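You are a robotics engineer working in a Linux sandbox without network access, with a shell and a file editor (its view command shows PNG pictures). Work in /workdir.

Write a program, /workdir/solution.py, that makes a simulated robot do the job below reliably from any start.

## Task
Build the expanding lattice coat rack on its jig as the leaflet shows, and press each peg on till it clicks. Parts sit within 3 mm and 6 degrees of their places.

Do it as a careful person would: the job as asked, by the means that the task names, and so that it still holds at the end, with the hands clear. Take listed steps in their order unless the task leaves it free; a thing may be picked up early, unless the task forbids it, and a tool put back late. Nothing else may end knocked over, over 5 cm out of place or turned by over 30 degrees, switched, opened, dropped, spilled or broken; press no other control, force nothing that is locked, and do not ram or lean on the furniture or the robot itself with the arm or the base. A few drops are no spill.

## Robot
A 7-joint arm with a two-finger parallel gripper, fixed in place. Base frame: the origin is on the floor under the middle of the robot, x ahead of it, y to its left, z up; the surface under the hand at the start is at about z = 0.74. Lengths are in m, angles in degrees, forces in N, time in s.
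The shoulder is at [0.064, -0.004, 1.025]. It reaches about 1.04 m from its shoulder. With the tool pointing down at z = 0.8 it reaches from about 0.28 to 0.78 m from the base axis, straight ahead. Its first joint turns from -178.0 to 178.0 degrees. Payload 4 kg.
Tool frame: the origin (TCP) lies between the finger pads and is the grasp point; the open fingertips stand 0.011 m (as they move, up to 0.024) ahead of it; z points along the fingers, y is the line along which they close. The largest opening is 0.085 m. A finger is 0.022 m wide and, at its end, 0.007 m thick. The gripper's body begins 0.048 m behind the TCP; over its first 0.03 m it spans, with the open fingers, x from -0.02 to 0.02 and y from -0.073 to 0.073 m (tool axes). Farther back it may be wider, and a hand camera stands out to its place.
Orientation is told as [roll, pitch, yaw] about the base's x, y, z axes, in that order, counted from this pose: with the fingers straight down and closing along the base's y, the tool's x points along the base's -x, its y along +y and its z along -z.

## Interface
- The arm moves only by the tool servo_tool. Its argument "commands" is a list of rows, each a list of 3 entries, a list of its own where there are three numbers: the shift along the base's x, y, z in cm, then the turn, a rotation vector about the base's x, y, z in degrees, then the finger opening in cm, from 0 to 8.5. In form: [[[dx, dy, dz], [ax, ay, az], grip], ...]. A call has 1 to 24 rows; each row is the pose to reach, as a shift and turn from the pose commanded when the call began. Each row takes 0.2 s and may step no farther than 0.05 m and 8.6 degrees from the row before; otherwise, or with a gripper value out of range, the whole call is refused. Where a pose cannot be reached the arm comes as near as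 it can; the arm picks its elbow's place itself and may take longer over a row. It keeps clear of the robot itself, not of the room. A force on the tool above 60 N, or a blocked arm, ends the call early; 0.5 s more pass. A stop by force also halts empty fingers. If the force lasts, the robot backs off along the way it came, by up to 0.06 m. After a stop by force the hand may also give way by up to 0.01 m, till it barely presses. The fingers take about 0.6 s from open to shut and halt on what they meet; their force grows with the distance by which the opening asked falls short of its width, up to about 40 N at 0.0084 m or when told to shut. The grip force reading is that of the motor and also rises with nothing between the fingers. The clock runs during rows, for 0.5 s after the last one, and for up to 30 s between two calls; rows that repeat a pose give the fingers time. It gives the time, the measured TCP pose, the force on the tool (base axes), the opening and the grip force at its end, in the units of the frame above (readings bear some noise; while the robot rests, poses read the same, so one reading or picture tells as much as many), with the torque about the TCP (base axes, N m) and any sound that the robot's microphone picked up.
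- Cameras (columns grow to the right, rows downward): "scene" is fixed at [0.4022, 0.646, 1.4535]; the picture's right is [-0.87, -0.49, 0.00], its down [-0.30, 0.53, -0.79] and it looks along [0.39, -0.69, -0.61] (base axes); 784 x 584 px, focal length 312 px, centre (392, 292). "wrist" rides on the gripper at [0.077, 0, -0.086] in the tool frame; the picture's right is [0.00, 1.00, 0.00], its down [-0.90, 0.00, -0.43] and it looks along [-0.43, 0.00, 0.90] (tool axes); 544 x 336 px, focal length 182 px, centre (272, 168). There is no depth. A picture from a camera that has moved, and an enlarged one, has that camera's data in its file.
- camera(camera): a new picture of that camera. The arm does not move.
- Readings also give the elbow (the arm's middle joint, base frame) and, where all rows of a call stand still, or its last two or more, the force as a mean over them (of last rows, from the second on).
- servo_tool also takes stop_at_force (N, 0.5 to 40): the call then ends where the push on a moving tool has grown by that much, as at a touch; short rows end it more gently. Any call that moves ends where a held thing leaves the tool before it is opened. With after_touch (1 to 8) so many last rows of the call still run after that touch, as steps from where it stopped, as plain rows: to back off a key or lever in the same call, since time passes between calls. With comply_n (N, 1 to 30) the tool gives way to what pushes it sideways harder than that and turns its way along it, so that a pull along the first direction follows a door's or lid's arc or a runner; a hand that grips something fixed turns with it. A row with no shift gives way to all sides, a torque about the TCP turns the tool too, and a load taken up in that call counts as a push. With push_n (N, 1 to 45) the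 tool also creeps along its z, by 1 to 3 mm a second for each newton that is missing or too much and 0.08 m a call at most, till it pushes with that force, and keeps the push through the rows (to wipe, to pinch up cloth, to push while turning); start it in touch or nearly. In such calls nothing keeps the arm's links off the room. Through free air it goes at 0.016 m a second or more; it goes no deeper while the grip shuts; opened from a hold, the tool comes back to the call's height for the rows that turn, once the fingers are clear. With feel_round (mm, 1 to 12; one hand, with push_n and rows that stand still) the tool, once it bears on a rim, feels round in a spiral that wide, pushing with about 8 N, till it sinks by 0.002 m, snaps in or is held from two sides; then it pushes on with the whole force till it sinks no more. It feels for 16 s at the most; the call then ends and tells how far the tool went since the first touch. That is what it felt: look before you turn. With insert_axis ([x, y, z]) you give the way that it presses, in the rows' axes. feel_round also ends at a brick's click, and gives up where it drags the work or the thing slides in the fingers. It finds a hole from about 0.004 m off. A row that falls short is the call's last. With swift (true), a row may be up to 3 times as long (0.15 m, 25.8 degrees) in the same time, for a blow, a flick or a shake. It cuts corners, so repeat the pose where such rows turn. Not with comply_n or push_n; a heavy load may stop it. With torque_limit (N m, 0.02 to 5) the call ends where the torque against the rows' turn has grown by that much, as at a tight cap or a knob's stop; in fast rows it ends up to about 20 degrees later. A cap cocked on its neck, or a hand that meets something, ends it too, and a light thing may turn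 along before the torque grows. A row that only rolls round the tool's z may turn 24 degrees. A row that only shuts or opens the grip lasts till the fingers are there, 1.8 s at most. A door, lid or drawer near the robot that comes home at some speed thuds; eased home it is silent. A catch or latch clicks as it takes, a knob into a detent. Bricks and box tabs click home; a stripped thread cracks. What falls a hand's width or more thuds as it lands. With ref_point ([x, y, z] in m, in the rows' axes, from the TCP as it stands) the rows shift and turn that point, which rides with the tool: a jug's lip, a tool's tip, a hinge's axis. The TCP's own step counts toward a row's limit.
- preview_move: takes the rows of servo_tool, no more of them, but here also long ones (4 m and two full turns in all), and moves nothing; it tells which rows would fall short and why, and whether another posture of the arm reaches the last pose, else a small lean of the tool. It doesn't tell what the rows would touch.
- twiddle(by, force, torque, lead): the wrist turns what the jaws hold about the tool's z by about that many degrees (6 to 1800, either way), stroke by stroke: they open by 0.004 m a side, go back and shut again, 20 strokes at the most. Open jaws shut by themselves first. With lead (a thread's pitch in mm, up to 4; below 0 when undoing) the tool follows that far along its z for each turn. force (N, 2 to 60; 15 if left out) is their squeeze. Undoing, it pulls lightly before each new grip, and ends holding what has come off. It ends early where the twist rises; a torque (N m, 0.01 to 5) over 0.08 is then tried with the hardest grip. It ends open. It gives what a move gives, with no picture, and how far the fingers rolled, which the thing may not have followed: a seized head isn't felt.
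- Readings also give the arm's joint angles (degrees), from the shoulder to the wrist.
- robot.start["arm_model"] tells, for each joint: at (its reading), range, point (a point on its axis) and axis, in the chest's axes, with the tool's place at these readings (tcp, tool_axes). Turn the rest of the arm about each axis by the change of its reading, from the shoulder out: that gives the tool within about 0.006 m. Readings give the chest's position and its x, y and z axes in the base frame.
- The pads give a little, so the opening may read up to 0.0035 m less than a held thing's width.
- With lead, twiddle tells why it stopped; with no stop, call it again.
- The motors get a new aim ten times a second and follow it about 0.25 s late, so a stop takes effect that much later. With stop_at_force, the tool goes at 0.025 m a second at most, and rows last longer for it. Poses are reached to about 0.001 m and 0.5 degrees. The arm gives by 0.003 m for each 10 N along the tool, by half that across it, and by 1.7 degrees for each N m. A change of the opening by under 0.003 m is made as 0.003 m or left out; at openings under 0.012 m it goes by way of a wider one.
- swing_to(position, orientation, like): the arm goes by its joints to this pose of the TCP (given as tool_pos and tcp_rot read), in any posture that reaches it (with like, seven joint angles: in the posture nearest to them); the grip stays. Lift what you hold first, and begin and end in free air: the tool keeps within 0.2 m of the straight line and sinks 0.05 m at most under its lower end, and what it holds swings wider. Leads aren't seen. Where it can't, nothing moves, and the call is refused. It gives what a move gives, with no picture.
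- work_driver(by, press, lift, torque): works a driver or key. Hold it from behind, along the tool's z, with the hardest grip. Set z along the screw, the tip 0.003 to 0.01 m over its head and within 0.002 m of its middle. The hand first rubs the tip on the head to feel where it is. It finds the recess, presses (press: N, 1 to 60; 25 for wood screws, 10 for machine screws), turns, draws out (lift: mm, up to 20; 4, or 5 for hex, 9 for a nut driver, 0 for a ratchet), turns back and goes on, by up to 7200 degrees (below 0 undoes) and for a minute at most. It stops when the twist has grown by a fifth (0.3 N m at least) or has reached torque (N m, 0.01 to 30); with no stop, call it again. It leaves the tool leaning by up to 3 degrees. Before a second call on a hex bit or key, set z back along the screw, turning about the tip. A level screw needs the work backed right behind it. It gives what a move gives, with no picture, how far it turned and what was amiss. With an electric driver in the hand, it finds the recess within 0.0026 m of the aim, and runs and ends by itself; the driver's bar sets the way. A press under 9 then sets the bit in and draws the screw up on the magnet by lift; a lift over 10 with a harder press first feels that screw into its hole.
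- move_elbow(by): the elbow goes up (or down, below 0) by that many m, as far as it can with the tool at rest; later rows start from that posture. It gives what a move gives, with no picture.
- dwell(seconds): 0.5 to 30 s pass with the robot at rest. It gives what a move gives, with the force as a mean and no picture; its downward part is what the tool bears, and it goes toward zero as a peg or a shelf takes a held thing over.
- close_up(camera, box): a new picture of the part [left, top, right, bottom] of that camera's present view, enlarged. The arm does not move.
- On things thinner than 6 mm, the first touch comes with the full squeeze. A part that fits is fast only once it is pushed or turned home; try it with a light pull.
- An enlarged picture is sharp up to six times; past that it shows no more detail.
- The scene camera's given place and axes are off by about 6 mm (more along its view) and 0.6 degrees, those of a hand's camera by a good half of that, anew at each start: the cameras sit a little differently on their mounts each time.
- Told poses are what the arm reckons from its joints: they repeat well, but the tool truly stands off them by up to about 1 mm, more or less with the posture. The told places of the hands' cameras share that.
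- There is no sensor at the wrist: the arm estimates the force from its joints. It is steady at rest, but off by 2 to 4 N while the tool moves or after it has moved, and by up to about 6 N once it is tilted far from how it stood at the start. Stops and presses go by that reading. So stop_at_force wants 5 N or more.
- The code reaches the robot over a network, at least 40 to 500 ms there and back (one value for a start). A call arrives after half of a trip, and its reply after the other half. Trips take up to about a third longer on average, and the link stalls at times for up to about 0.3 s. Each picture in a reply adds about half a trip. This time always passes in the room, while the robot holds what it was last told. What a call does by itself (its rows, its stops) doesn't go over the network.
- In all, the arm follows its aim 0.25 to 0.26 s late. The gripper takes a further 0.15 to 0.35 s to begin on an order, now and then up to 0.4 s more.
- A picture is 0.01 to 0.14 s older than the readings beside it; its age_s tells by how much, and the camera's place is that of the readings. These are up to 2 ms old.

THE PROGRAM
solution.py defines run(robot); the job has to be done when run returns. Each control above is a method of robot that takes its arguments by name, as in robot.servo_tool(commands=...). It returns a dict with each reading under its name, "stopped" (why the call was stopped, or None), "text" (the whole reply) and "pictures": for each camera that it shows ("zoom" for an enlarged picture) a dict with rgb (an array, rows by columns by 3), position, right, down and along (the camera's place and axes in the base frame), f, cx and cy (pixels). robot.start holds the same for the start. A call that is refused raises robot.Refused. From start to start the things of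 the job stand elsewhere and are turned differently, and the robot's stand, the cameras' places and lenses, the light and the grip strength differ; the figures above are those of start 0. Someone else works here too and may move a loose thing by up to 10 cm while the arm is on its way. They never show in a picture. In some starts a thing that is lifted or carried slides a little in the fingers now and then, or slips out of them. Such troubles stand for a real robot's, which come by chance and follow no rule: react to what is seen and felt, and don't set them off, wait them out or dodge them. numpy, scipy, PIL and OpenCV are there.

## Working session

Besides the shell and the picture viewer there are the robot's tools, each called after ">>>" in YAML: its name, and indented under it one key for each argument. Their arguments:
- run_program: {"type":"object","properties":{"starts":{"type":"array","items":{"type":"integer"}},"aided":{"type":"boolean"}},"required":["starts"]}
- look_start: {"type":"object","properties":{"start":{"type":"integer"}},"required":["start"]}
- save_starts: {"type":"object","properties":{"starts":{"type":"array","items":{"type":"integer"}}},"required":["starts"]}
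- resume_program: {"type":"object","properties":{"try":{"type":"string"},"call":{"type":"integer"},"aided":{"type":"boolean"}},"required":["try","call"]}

Start 0 reads:
time_s: 0.0
tool_pos: [0.334, 0.267, 0.985]
tcp_rot: [0.0, 0.0, 0.0]
force: [0.0, 0.0, 0.0]
wrist_torque: [0.0, 0.0, 0.0]
width: 0.0851
gripper_force: 0.1
joint angles: [42.5, 13.9, -2.0, 102.3, 0.5, 63.8, 135.4]
elbow: [0.1377, 0.064, 1.4331]
chest position: [0.0001, -0.0002, 1.0248]
chest axes: [[1.0, 0.0, 0.0], [0.0, 1.0, 0.0], [0.0, 0.0, 1.0]]
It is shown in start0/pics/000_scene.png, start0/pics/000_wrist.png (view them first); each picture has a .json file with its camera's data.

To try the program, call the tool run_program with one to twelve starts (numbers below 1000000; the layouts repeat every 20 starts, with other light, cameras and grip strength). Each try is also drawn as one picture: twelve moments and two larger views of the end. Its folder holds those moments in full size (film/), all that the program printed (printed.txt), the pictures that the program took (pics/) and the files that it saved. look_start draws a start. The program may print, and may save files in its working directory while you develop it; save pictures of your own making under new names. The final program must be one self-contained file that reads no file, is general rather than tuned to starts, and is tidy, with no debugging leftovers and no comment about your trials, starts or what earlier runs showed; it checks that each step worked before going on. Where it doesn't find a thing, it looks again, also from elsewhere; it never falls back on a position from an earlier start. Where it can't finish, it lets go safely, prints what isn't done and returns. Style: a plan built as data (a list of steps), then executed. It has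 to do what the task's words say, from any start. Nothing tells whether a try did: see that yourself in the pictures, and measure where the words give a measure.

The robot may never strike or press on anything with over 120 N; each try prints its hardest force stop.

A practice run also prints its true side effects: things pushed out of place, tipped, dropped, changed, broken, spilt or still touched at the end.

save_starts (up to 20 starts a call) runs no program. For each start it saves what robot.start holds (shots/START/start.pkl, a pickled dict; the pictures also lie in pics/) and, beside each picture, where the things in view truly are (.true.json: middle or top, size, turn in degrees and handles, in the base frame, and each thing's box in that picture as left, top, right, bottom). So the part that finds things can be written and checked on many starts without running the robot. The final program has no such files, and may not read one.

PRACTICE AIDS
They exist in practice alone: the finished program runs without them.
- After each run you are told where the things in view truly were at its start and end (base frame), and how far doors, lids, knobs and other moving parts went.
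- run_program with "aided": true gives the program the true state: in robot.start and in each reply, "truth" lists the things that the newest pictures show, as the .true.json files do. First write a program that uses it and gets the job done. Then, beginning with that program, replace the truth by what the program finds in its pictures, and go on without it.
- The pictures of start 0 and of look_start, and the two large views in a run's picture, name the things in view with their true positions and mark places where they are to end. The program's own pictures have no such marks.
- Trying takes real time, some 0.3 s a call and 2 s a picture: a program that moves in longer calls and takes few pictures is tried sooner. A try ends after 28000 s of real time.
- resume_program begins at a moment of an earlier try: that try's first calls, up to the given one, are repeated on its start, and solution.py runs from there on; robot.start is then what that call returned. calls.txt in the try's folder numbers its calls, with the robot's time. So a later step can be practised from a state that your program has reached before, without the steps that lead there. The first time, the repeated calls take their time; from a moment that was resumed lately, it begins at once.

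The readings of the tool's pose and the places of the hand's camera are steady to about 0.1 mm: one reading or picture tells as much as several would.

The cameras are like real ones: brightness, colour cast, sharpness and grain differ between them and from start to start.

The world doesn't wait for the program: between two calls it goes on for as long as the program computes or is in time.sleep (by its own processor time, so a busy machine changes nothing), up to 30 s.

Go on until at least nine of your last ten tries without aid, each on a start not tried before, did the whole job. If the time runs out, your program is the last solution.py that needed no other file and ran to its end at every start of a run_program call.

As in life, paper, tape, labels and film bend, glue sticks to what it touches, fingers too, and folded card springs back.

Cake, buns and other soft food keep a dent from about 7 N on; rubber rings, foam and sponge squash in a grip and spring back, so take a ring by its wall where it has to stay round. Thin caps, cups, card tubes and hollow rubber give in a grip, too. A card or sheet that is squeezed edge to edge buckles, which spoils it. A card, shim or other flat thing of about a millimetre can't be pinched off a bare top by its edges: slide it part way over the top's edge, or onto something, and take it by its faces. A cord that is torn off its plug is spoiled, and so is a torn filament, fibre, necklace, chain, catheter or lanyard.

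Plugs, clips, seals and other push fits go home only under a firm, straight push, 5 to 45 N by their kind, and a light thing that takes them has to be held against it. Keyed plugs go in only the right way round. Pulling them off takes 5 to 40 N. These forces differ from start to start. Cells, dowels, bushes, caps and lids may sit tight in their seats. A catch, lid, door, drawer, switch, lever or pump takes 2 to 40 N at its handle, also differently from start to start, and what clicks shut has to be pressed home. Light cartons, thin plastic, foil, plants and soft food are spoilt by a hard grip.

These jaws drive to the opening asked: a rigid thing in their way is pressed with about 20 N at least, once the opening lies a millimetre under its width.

```bash
cd /workdir && ls -laR . | head -50 && cat start0/pics/*.json
```

```text
.:
total 16
drwxr-xr-x  4 agent agent 4096 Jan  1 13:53 .
drwxr-xr-x 22 root  root  4096 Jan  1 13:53 ..
drwxr-xr-x  2 agent agent 4096 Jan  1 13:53 pics
drwxr-xr-x  3 agent agent 4096 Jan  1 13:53 start0

./pics:
total 8
drwxr-xr-x 2 agent agent 4096 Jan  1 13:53 .
drwxr-xr-x 4 agent agent 4096 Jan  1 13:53 ..

./start0:
total 12
drwxr-xr-x 3 agent agent 4096 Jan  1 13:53 .
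drwxr-xr-x 4 agent agent 4096 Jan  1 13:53 ..
drwxr-xr-x 2 agent agent 4096 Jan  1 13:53 pics

./start0/pics:
total 844
drwxr-xr-x 2 agent agent   4096 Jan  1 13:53 .
drwxr-xr-x 3 agent agent   4096 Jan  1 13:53 ..
-rw-r--r-- 1 agent agent    197 Jan  1  1970 000_scene.json
-rw-r--r-- 1 agent agent 595965 Jan  1  1970 000_scene.png
-rw-r--r-- 1 agent agent    194 Jan  1  1970 000_wrist.json
-rw-r--r-- 1 agent agent 247587 Jan  1  1970 000_wrist.png
{"position": [0.4022, 0.646, 1.4535], "right": [-0.873, -0.4877, 0.0], "down": [-0.2987, 0.5347, -0.7905], "along": [0.3855, -0.6901, -0.6125], "f": 312.1, "cx": 392.0, "cy": 292.0, "age_s": 0.035}{"position": [0.258, 0.2667, 1.0719], "right": [0.0004, 1.0, 0.0004], "down": [0.9029, -0.0006, 0.4301], "along": [0.4301, 0.0002, -0.9029], "f": 182.3, "cx": 272.0, "cy": 168.0, "age_s": 0.027}
```

View /workdir/start0/pics/000_scene.png

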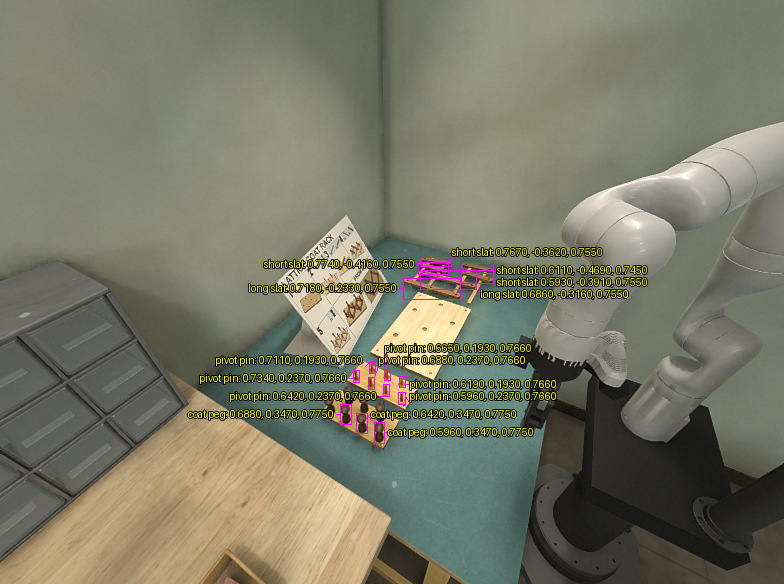

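View /workdir/start0/pics/000_wrist.png

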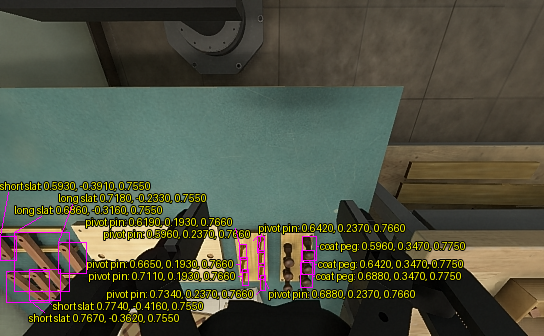

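>>> save_starts:
  starts: [0,1,2,3,4,5,6,7,8,9,10,11,12,13,14,15,16,17,18,19]

```text
shots/0: start.pkl, pics/000_scene.true.json, pics/000_wrist.true.json
shots/1: start.pkl, pics/000_scene.true.json, pics/000_wrist.true.json
shots/2: start.pkl, pics/000_scene.true.json, pics/000_wrist.true.json
shots/3: start.pkl, pics/000_scene.true.json, pics/000_wrist.true.json
shots/4: start.pkl, pics/000_scene.true.json, pics/000_wrist.true.json
shots/5: start.pkl, pics/000_scene.true.json, pics/000_wrist.true.json
shots/6: start.pkl, pics/000_scene.true.json, pics/000_wrist.true.json
shots/7: start.pkl, pics/000_scene.true.json, pics/000_wrist.true.json
shots/8: start.pkl, pics/000_scene.true.json, pics/000_wrist.true.json
shots/9: start.pkl, pics/000_scene.true.json, pics/000_wrist.true.json
shots/10: start.pkl, pics/000_scene.true.json, pics/000_wrist.true.json
shots/11: start.pkl, pics/000_scene.true.json, pics/000_wrist.true.json
shots/12: start.pkl, pics/000_scene.true.json, pics/000_wrist.true.json
shots/13: start.pkl, pics/000_scene.true.json, pics/000_wrist.true.json
shots/14: start.pkl, pics/000_scene.true.json, pics/000_wrist.true.json
shots/15: start.pkl, pics/000_scene.true.json, pics/000_wrist.true.json
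shots/16: start.pkl, pics/000_scene.true.json, pics/000_wrist.true.json
shots/17: start.pkl, pics/000_scene.true.json, pics/000_wrist.true.json
shots/18: start.pkl, pics/000_scene.true.json, pics/000_wrist.true.json
shots/19: start.pkl, pics/000_scene.true.json, pics/000_wrist.true.json
```

```bash
cd /workdir && cat > solution.py <<'EOF'
import numpy as np
def run(robot):
    print({k:v for k,v in robot.start.items() if k not in ('pictures',)})
    for box in ([270,205,400,370],[300,215,390,290],[280,270,390,365],[390,240,510,320],[360,280,490,385],[310,350,430,455]):
        r=robot.close_up(camera='scene',box=box)
        print(r['text'], r['pictures']['zoom']['rgb'].shape)
EOF
nproc; free -g; python3 -c "import cv2, scipy, numpy; print(cv2.__version__, scipy.__version__, numpy.__version__)"; pip list 2>/dev/null
```

```text
2
               total        used        free      shared  buff/cache   available
Mem:               3           0           3           0           0           3
Swap:              0           0           0
4.12.0 1.16.1 2.3.5
```

>>> run_program:
  starts: [0]
  aided: true

```text
start 0: the program ran to its end; ended at 1 s after 6 calls; force stops 0; side effects: none; picture: runs/002_start0/film.png
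truly, at the start (base frame, m): pivot pin middle [0.596, 0.237, 0.766], turned -90.0 degrees; pivot pin middle [0.642, 0.237, 0.766], turned -90.0 degrees; pivot pin middle [0.688, 0.237, 0.766], turned -90.0 degrees; pivot pin middle [0.734, 0.237, 0.766], turned -90.0 degrees; pivot pin middle [0.619, 0.193, 0.766], turned -90.0 degrees; pivot pin middle [0.665, 0.193, 0.766], turned -90.0 degrees; pivot pin middle [0.711, 0.193, 0.766], turned -90.0 degrees; short slat middle [0.774, -0.416, 0.755], turned 12.0 degrees; long slat middle [0.686, -0.316, 0.755], turned 3.0 degrees; short slat middle [0.611, -0.469, 0.745], turned 6.0 degrees; short slat middle [0.767, -0.362, 0.755], turned 0.0 degrees; long slat middle [0.718, -0.233, 0.755], turned 2.0 degrees; short slat middle [0.593, -0.391, 0.755], turned -1.0 degrees; coat peg middle [0.596, 0.347, 0.775], turned 0.0 degrees; coat peg middle [0.642, 0.347, 0.775], turned 0.0 degrees; coat peg middle [0.688, 0.347, 0.775], turned 0.0 degrees
truly, at the end (base frame, m): pivot pin middle [0.596, 0.237, 0.766], turned -90.0 degrees; pivot pin middle [0.642, 0.237, 0.766], turned -90.0 degrees; pivot pin middle [0.688, 0.237, 0.766], turned -90.0 degrees; pivot pin middle [0.734, 0.237, 0.766], turned -90.0 degrees; pivot pin middle [0.619, 0.193, 0.766], turned -90.0 degrees; pivot pin middle [0.665, 0.193, 0.766], turned -90.0 degrees; pivot pin middle [0.711, 0.193, 0.766], turned -90.0 degrees; short slat middle [0.774, -0.416, 0.755], turned 12.0 degrees; long slat middle [0.686, -0.316, 0.755], turned 3.0 degrees; short slat middle [0.611, -0.469, 0.745], turned 6.0 degrees; short slat middle [0.767, -0.362, 0.755], turned 0.0 degrees; long slat middle [0.718, -0.233, 0.755], turned 2.0 degrees; short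 slat middle [0.593, -0.391, 0.755], turned -1.0 degrees; coat peg middle [0.596, 0.347, 0.775], turned 0.0 degrees; coat peg middle [0.642, 0.347, 0.775], turned 0.0 degrees; coat peg middle [0.688, 0.347, 0.775], turned 0.0 degrees
0.786]}, {'name': 'pivot pin', 'centre': [0.711, 0.193, 0.766], 'size': [0.016, 0.016, 0.039], 'yaw': -90.0, 'tilt': 0, 'foot_top_z': [0.747, 0.786]}, {'name': 'short slat', 'centre': [0.774, -0.416, 0.755], 'size': [0.128, 0.022, 0.01], 'yaw': 12.0, 'tilt': 0, 'foot_top_z': [0.75, 0.76]}, {'name': 'long slat', 'centre': [0.686, -0.316, 0.755], 'size': [0.224, 0.022, 0.01], 'yaw': 3.0, 'tilt': 0, 'foot_top_z': [0.75, 0.76]}, {'name': 'short slat', 'centre': [0.611, -0.469, 0.745], 'size': [0.128, 0.022, 0.01], 'yaw': 6.0, 'tilt': 0, 'foot_top_z': [0.74, 0.75]}, {'name': 'short slat', 'centre': [0.767, -0.362, 0.755], 'size': [0.128, 0.022, 0.01], 'yaw': 0.0, 'tilt': 0, 'foot_top_z': [0.75, 0.76]}, {'name': 'long slat', 'centre': [0.718, -0.233, 0.755], 'size': [0.224, 0.022, 0.01], 'yaw': 2.0, 'tilt': 0, 'foot_top_z': [0.75, 0.76]}, {'name': 'short slat', 'centre': [0.593, -0.391, 0.755], 'size': [0.128, 0.022, 0.01], 'yaw': -1.0, 'tilt': 0, 'foot_top_z': [0.75, 0.76]}, {'name': 'coat peg', 'centre': [0.596, 0.347, 0.775], 'size': [0.023, 0.023, 0.057], 'yaw': 0.0, 'tilt': 0, 'foot_top_z': [0.747, 0.804]}, {'name': 'coat peg', 'centre': [0.642, 0.347, 0.775], 'size': [0.023, 0.023, 0.057], 'yaw': 0.0, 'tilt': 0, 'foot_top_z': [0.747, 0.804]}, {'name': 'coat peg', 'centre': [0.688, 0.347, 0.775], 'size': [0.023, 0.023, 0.057], 'yaw': 0.0, 'tilt': 0, 'foot_top_z': [0.747, 0.804]}], 'arm_model': {'at': [42.46, 13.88, -1.96, 102.33, 0.52, 63.8, 135.4], 'range': [[-175.0, 175.0], [-126.0, 126.0], [-175.0, 175.0], [2.0, 145.0], [-175.0, 175.0], [-117.0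, 117.0], [-175.0, 175.0]], 'point': [[0.06, 0.0, -0.1284], [0.0636, -0.004, 0.0], [0.1052, 0.0254, 0.2042], [0.1379, 0.064, 0.4085], [0.2666, 0.1999, 0.3166], [0.3342, 0.2667, 0.2698], [0.334, 0.2669, 0.1023]], 'axis': [[0.0, 0.0, 1.0], [-0.6751, 0.7378, 0.0], [-0.1769, -0.1619, -0.9708], [-0.6992, 0.7149, 0.0082], [-0.6389, -0.63, 0.4415], [-0.7021, 0.7121, 0.0001], [0.0001, 0.0, 1.0]], 'slides': [False, False, False, False, False, False, False], 'tcp': [0.334, 0.2669, -0.0397], 'tool_axes': [[-1.0, 0.0002, 0.0001], [0.0002, 1.0, 0.0], [-0.0001, 0.0, -1.0]]}}
3.54 times; it has an f, cx and cy of its own (584, 784, 3)
7.79 times; it has an f, cx and cy of its own (584, 784, 3)
6.15 times; it has an f, cx and cy of its own (584, 784, 3)
6.53 times; it has an f, cx and cy of its own (584, 784, 3)
5.56 times; it has an f, cx and cy of its own (584, 784, 3)
5.56 times; it has an f, cx and cy of its own (584, 784, 3)
```

```bash
cd /workdir && ls -R runs shots/0; cat runs/002_start0/printed.txt | head -c 3000; cat shots/0/pics/000_scene.true.json | head -c 1500
```

```text
runs:
002_start0

runs/002_start0:
calls.txt
film
film.png
pics
printed.txt
solution.py

runs/002_start0/film:
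00_0s.png
01_0s.png
02_0s.png
03_0s.png
04_0s.png
05_0s.png
06_1s.png
07_1s.png
08_1s.png
09_1s.png
10_1s.png
11_1s.png

runs/002_start0/pics:
000_scene.json
000_scene.png
000_wrist.json
000_wrist.png
001_zoom.json
001_zoom.png
002_zoom.json
002_zoom.png
003_zoom.json
003_zoom.png
004_zoom.json
004_zoom.png
005_zoom.json
005_zoom.png
006_zoom.json
006_zoom.png

shots/0:
pics
start.pkl

shots/0/pics:
000_scene.json
000_scene.png
000_scene.true.json
000_wrist.json
000_wrist.png
000_wrist.true.json
{'stopped': None, 'text': 'time_s: 0.0\ntool_pos: [0.334, 0.267, 0.985]\ntcp_rot: [0.0, 0.0, 0.0]\nforce: [0.0, 0.0, 0.0]\nwrist_torque: [0.0, 0.0, 0.0]\nwidth: 0.0851\ngripper_force: 0.1\njoint angles: [42.5, 13.9, -2.0, 102.3, 0.5, 63.8, 135.4]\nelbow: [0.1377, 0.064, 1.4331]\nchest position: [0.0001, -0.0002, 1.0248]\nchest axes: [[1.0, 0.0, 0.0], [0.0, 1.0, 0.0], [0.0, 0.0, 1.0]]', 'time_s': 0.0, 'tool_pos': [0.334, 0.267, 0.985], 'tcp_rot': [0.0, 0.0, 0.0], 'force': [0.0, 0.0, 0.0], 'wrist_torque': [0.0, 0.0, 0.0], 'width': 0.0851, 'gripper_force': 0.1, 'joint angles': [42.5, 13.9, -2.0, 102.3, 0.5, 63.8, 135.4], 'elbow': [0.1377, 0.064, 1.4331], 'chest position': [0.0001, -0.0002, 1.0248], 'chest axes': [[1.0, 0.0, 0.0], [0.0, 1.0, 0.0], [0.0, 0.0, 1.0]], 'truth': [{'name': 'pivot pin', 'centre': [0.596, 0.237, 0.766], 'size': [0.016, 0.016, 0.039], 'yaw': -90.0, 'tilt': 0, 'foot_top_z': [0.747, 0.786]}, {'name': 'pivot pin', 'centre': [0.642, 0.237, 0.766], 'size': [0.016, 0.016, 0.039], 'yaw': -90.0, 'tilt': 0, 'foot_top_z': [0.747, 0.786]}, {'name': 'pivot pin', 'centre': [0.688, 0.237, 0.766], 'size': [0.016, 0.016, 0.039], 'yaw': -90.0, 'tilt': 0, 'foot_top_z': [0.747, 0.786]}, {'name': 'pivot pin', 'centre': [0.734, 0.237, 0.766], 'size': [0.016, 0.016, 0.039], 'yaw':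 -90.0, 'tilt': 0, 'foot_top_z': [0.747, 0.786]}, {'name': 'pivot pin', 'centre': [0.619, 0.193, 0.766], 'size': [0.016, 0.016, 0.039], 'yaw': -90.0, 'tilt': 0, 'foot_top_z': [0.747, 0.786]}, {'name': 'pivot pin', 'centre': [0.665, 0.193, 0.766], 'size': [0.016, 0.016, 0.039], 'yaw': -90.0, 'tilt': 0, 'foot_top_z': [0.747, 0.786]}, {'name': 'pivot pin', 'centre': [0.711, 0.193, 0.766], 'size': [0.016, 0.016, 0.039], 'yaw': -90.0, 'tilt': 0, 'foot_top_z': [0.747, 0.786]}, {'name': 'short slat', 'centre': [0.774, -0.416, 0.755], 'size': [0.128, 0.022, 0.01], 'yaw': 12.0, 'tilt': 0, 'foot_top_z': [0.75, 0.76]}, {'name': 'long slat', 'centre': [0.686, -0.316, 0.755], 'size': [0.224, 0.022, 0.01], 'yaw': 3.0, 'tilt': 0, 'foot_top_z': [0.75, 0.76]}, {'name': 'short slat', 'centre': [0.611, -0.469, 0.745], 'size': [0.128, 0.022, 0.01], 'yaw': 6.0, 'tilt': 0, 'foot_top_z': [0.74, 0.75]}, {'name': 'short slat', 'centre': [0.767, -0.362, 0.755], 'size': [0.128, 0.022, 0.01], 'yaw': 0.0, 'tilt': 0, 'foot_top_z': [0.75, 0.76]}, {'name': 'long slat', 'centre': [0.718, -0.233, 0.755], 'size': [0.224, 0.022, 0.01], 'yaw': 2.0, 'tilt': 0, 'foot_top_z': [0.75, 0.76]}, {'name': 'short slat', 'centre': [0.593, -0.391, 0.755], 'size': [0.128, 0.022, 0.01], 'yaw': -1.0, 'tilt': 0, 'foot_top_z': [0.75, 0.76]}, {'name': 'coat peg', 'centre': [0.596, 0.347, 0.775], 'size': [0.023, 0.023, 0.057], 'yaw': 0.0, 'tilt': 0, 'foot_top_z': [0.747, 0.804]}, {'name': 'coat peg', 'centre': [0.642, 0.347, 0.775], 'size': [0.023, 0.023, 0.057], 'yaw': 0.0, 'tilt': 0, 'foot_top_z': [0.747, 0.804]}, {'name': 'coat peg', 'centre': [0.688, 0.347, 0.775], 'size': [0.023, 0.023, 0.057], 'yaw': 0.0, 'tilt': 0, 'foo{"time_s": 0.0, "things": [{"name": "pivot pin", "centre": [0.596, 0.237, 0.766], "size": [0.016, 0.016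, 0.039], "yaw": -90.0, "tilt": 0, "foot_top_z": [0.747, 0.786], "box": [398, 392, 405, 404]}, {"name": "pivot pin", "centre": [0.642, 0.237, 0.766], "size": [0.016, 0.016, 0.039], "yaw": -90.0, "tilt": 0, "foot_top_z": [0.747, 0.786], "box": [383, 384, 389, 396]}, {"name": "pivot pin", "centre": [0.688, 0.237, 0.766], "size": [0.016, 0.016, 0.039], "yaw": -90.0, "tilt": 0, "foot_top_z": [0.747, 0.786], "box": [368, 377, 374, 389]}, {"name": "pivot pin", "centre": [0.734, 0.237, 0.766], "size": [0.016, 0.016, 0.039], "yaw": -90.0, "tilt": 0, "foot_top_z": [0.747, 0.786], "box": [353, 370, 359, 382]}, {"name": "pivot pin", "centre": [0.619, 0.193, 0.766], "size": [0.016, 0.016, 0.039], "yaw": -90.0, "tilt": 0, "foot_top_z": [0.747, 0.786], "box": [399, 376, 405, 387]}, {"name": "pivot pin", "centre": [0.665, 0.193, 0.766], "size": [0.016, 0.016, 0.039], "yaw": -90.0, "tilt": 0, "foot_top_z": [0.747, 0.786], "box": [384, 369, 390, 380]}, {"name": "pivot pin", "centre": [0.711, 0.193, 0.766], "size": [0.016, 0.016, 0.039], "yaw": -90.0, "tilt": 0, "foot_top_z": [0.747, 0.786], "box": [369, 362, 375, 373]}, {"name": "short slat", "centre": [0.774, -0.416, 0.755], "size": [0.128, 0.022, 0.01], "yaw": 12.0, "tilt": 0, "foot_top_z": [0.75, 0.76], "box": [421, 257, 451, 266]}, {"name": "long slat", "centre": [0.686, -0.316, 0.755], "size": [0.224, 0.022, 0.01], "yaw": 3.0, "tilt": 0
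```

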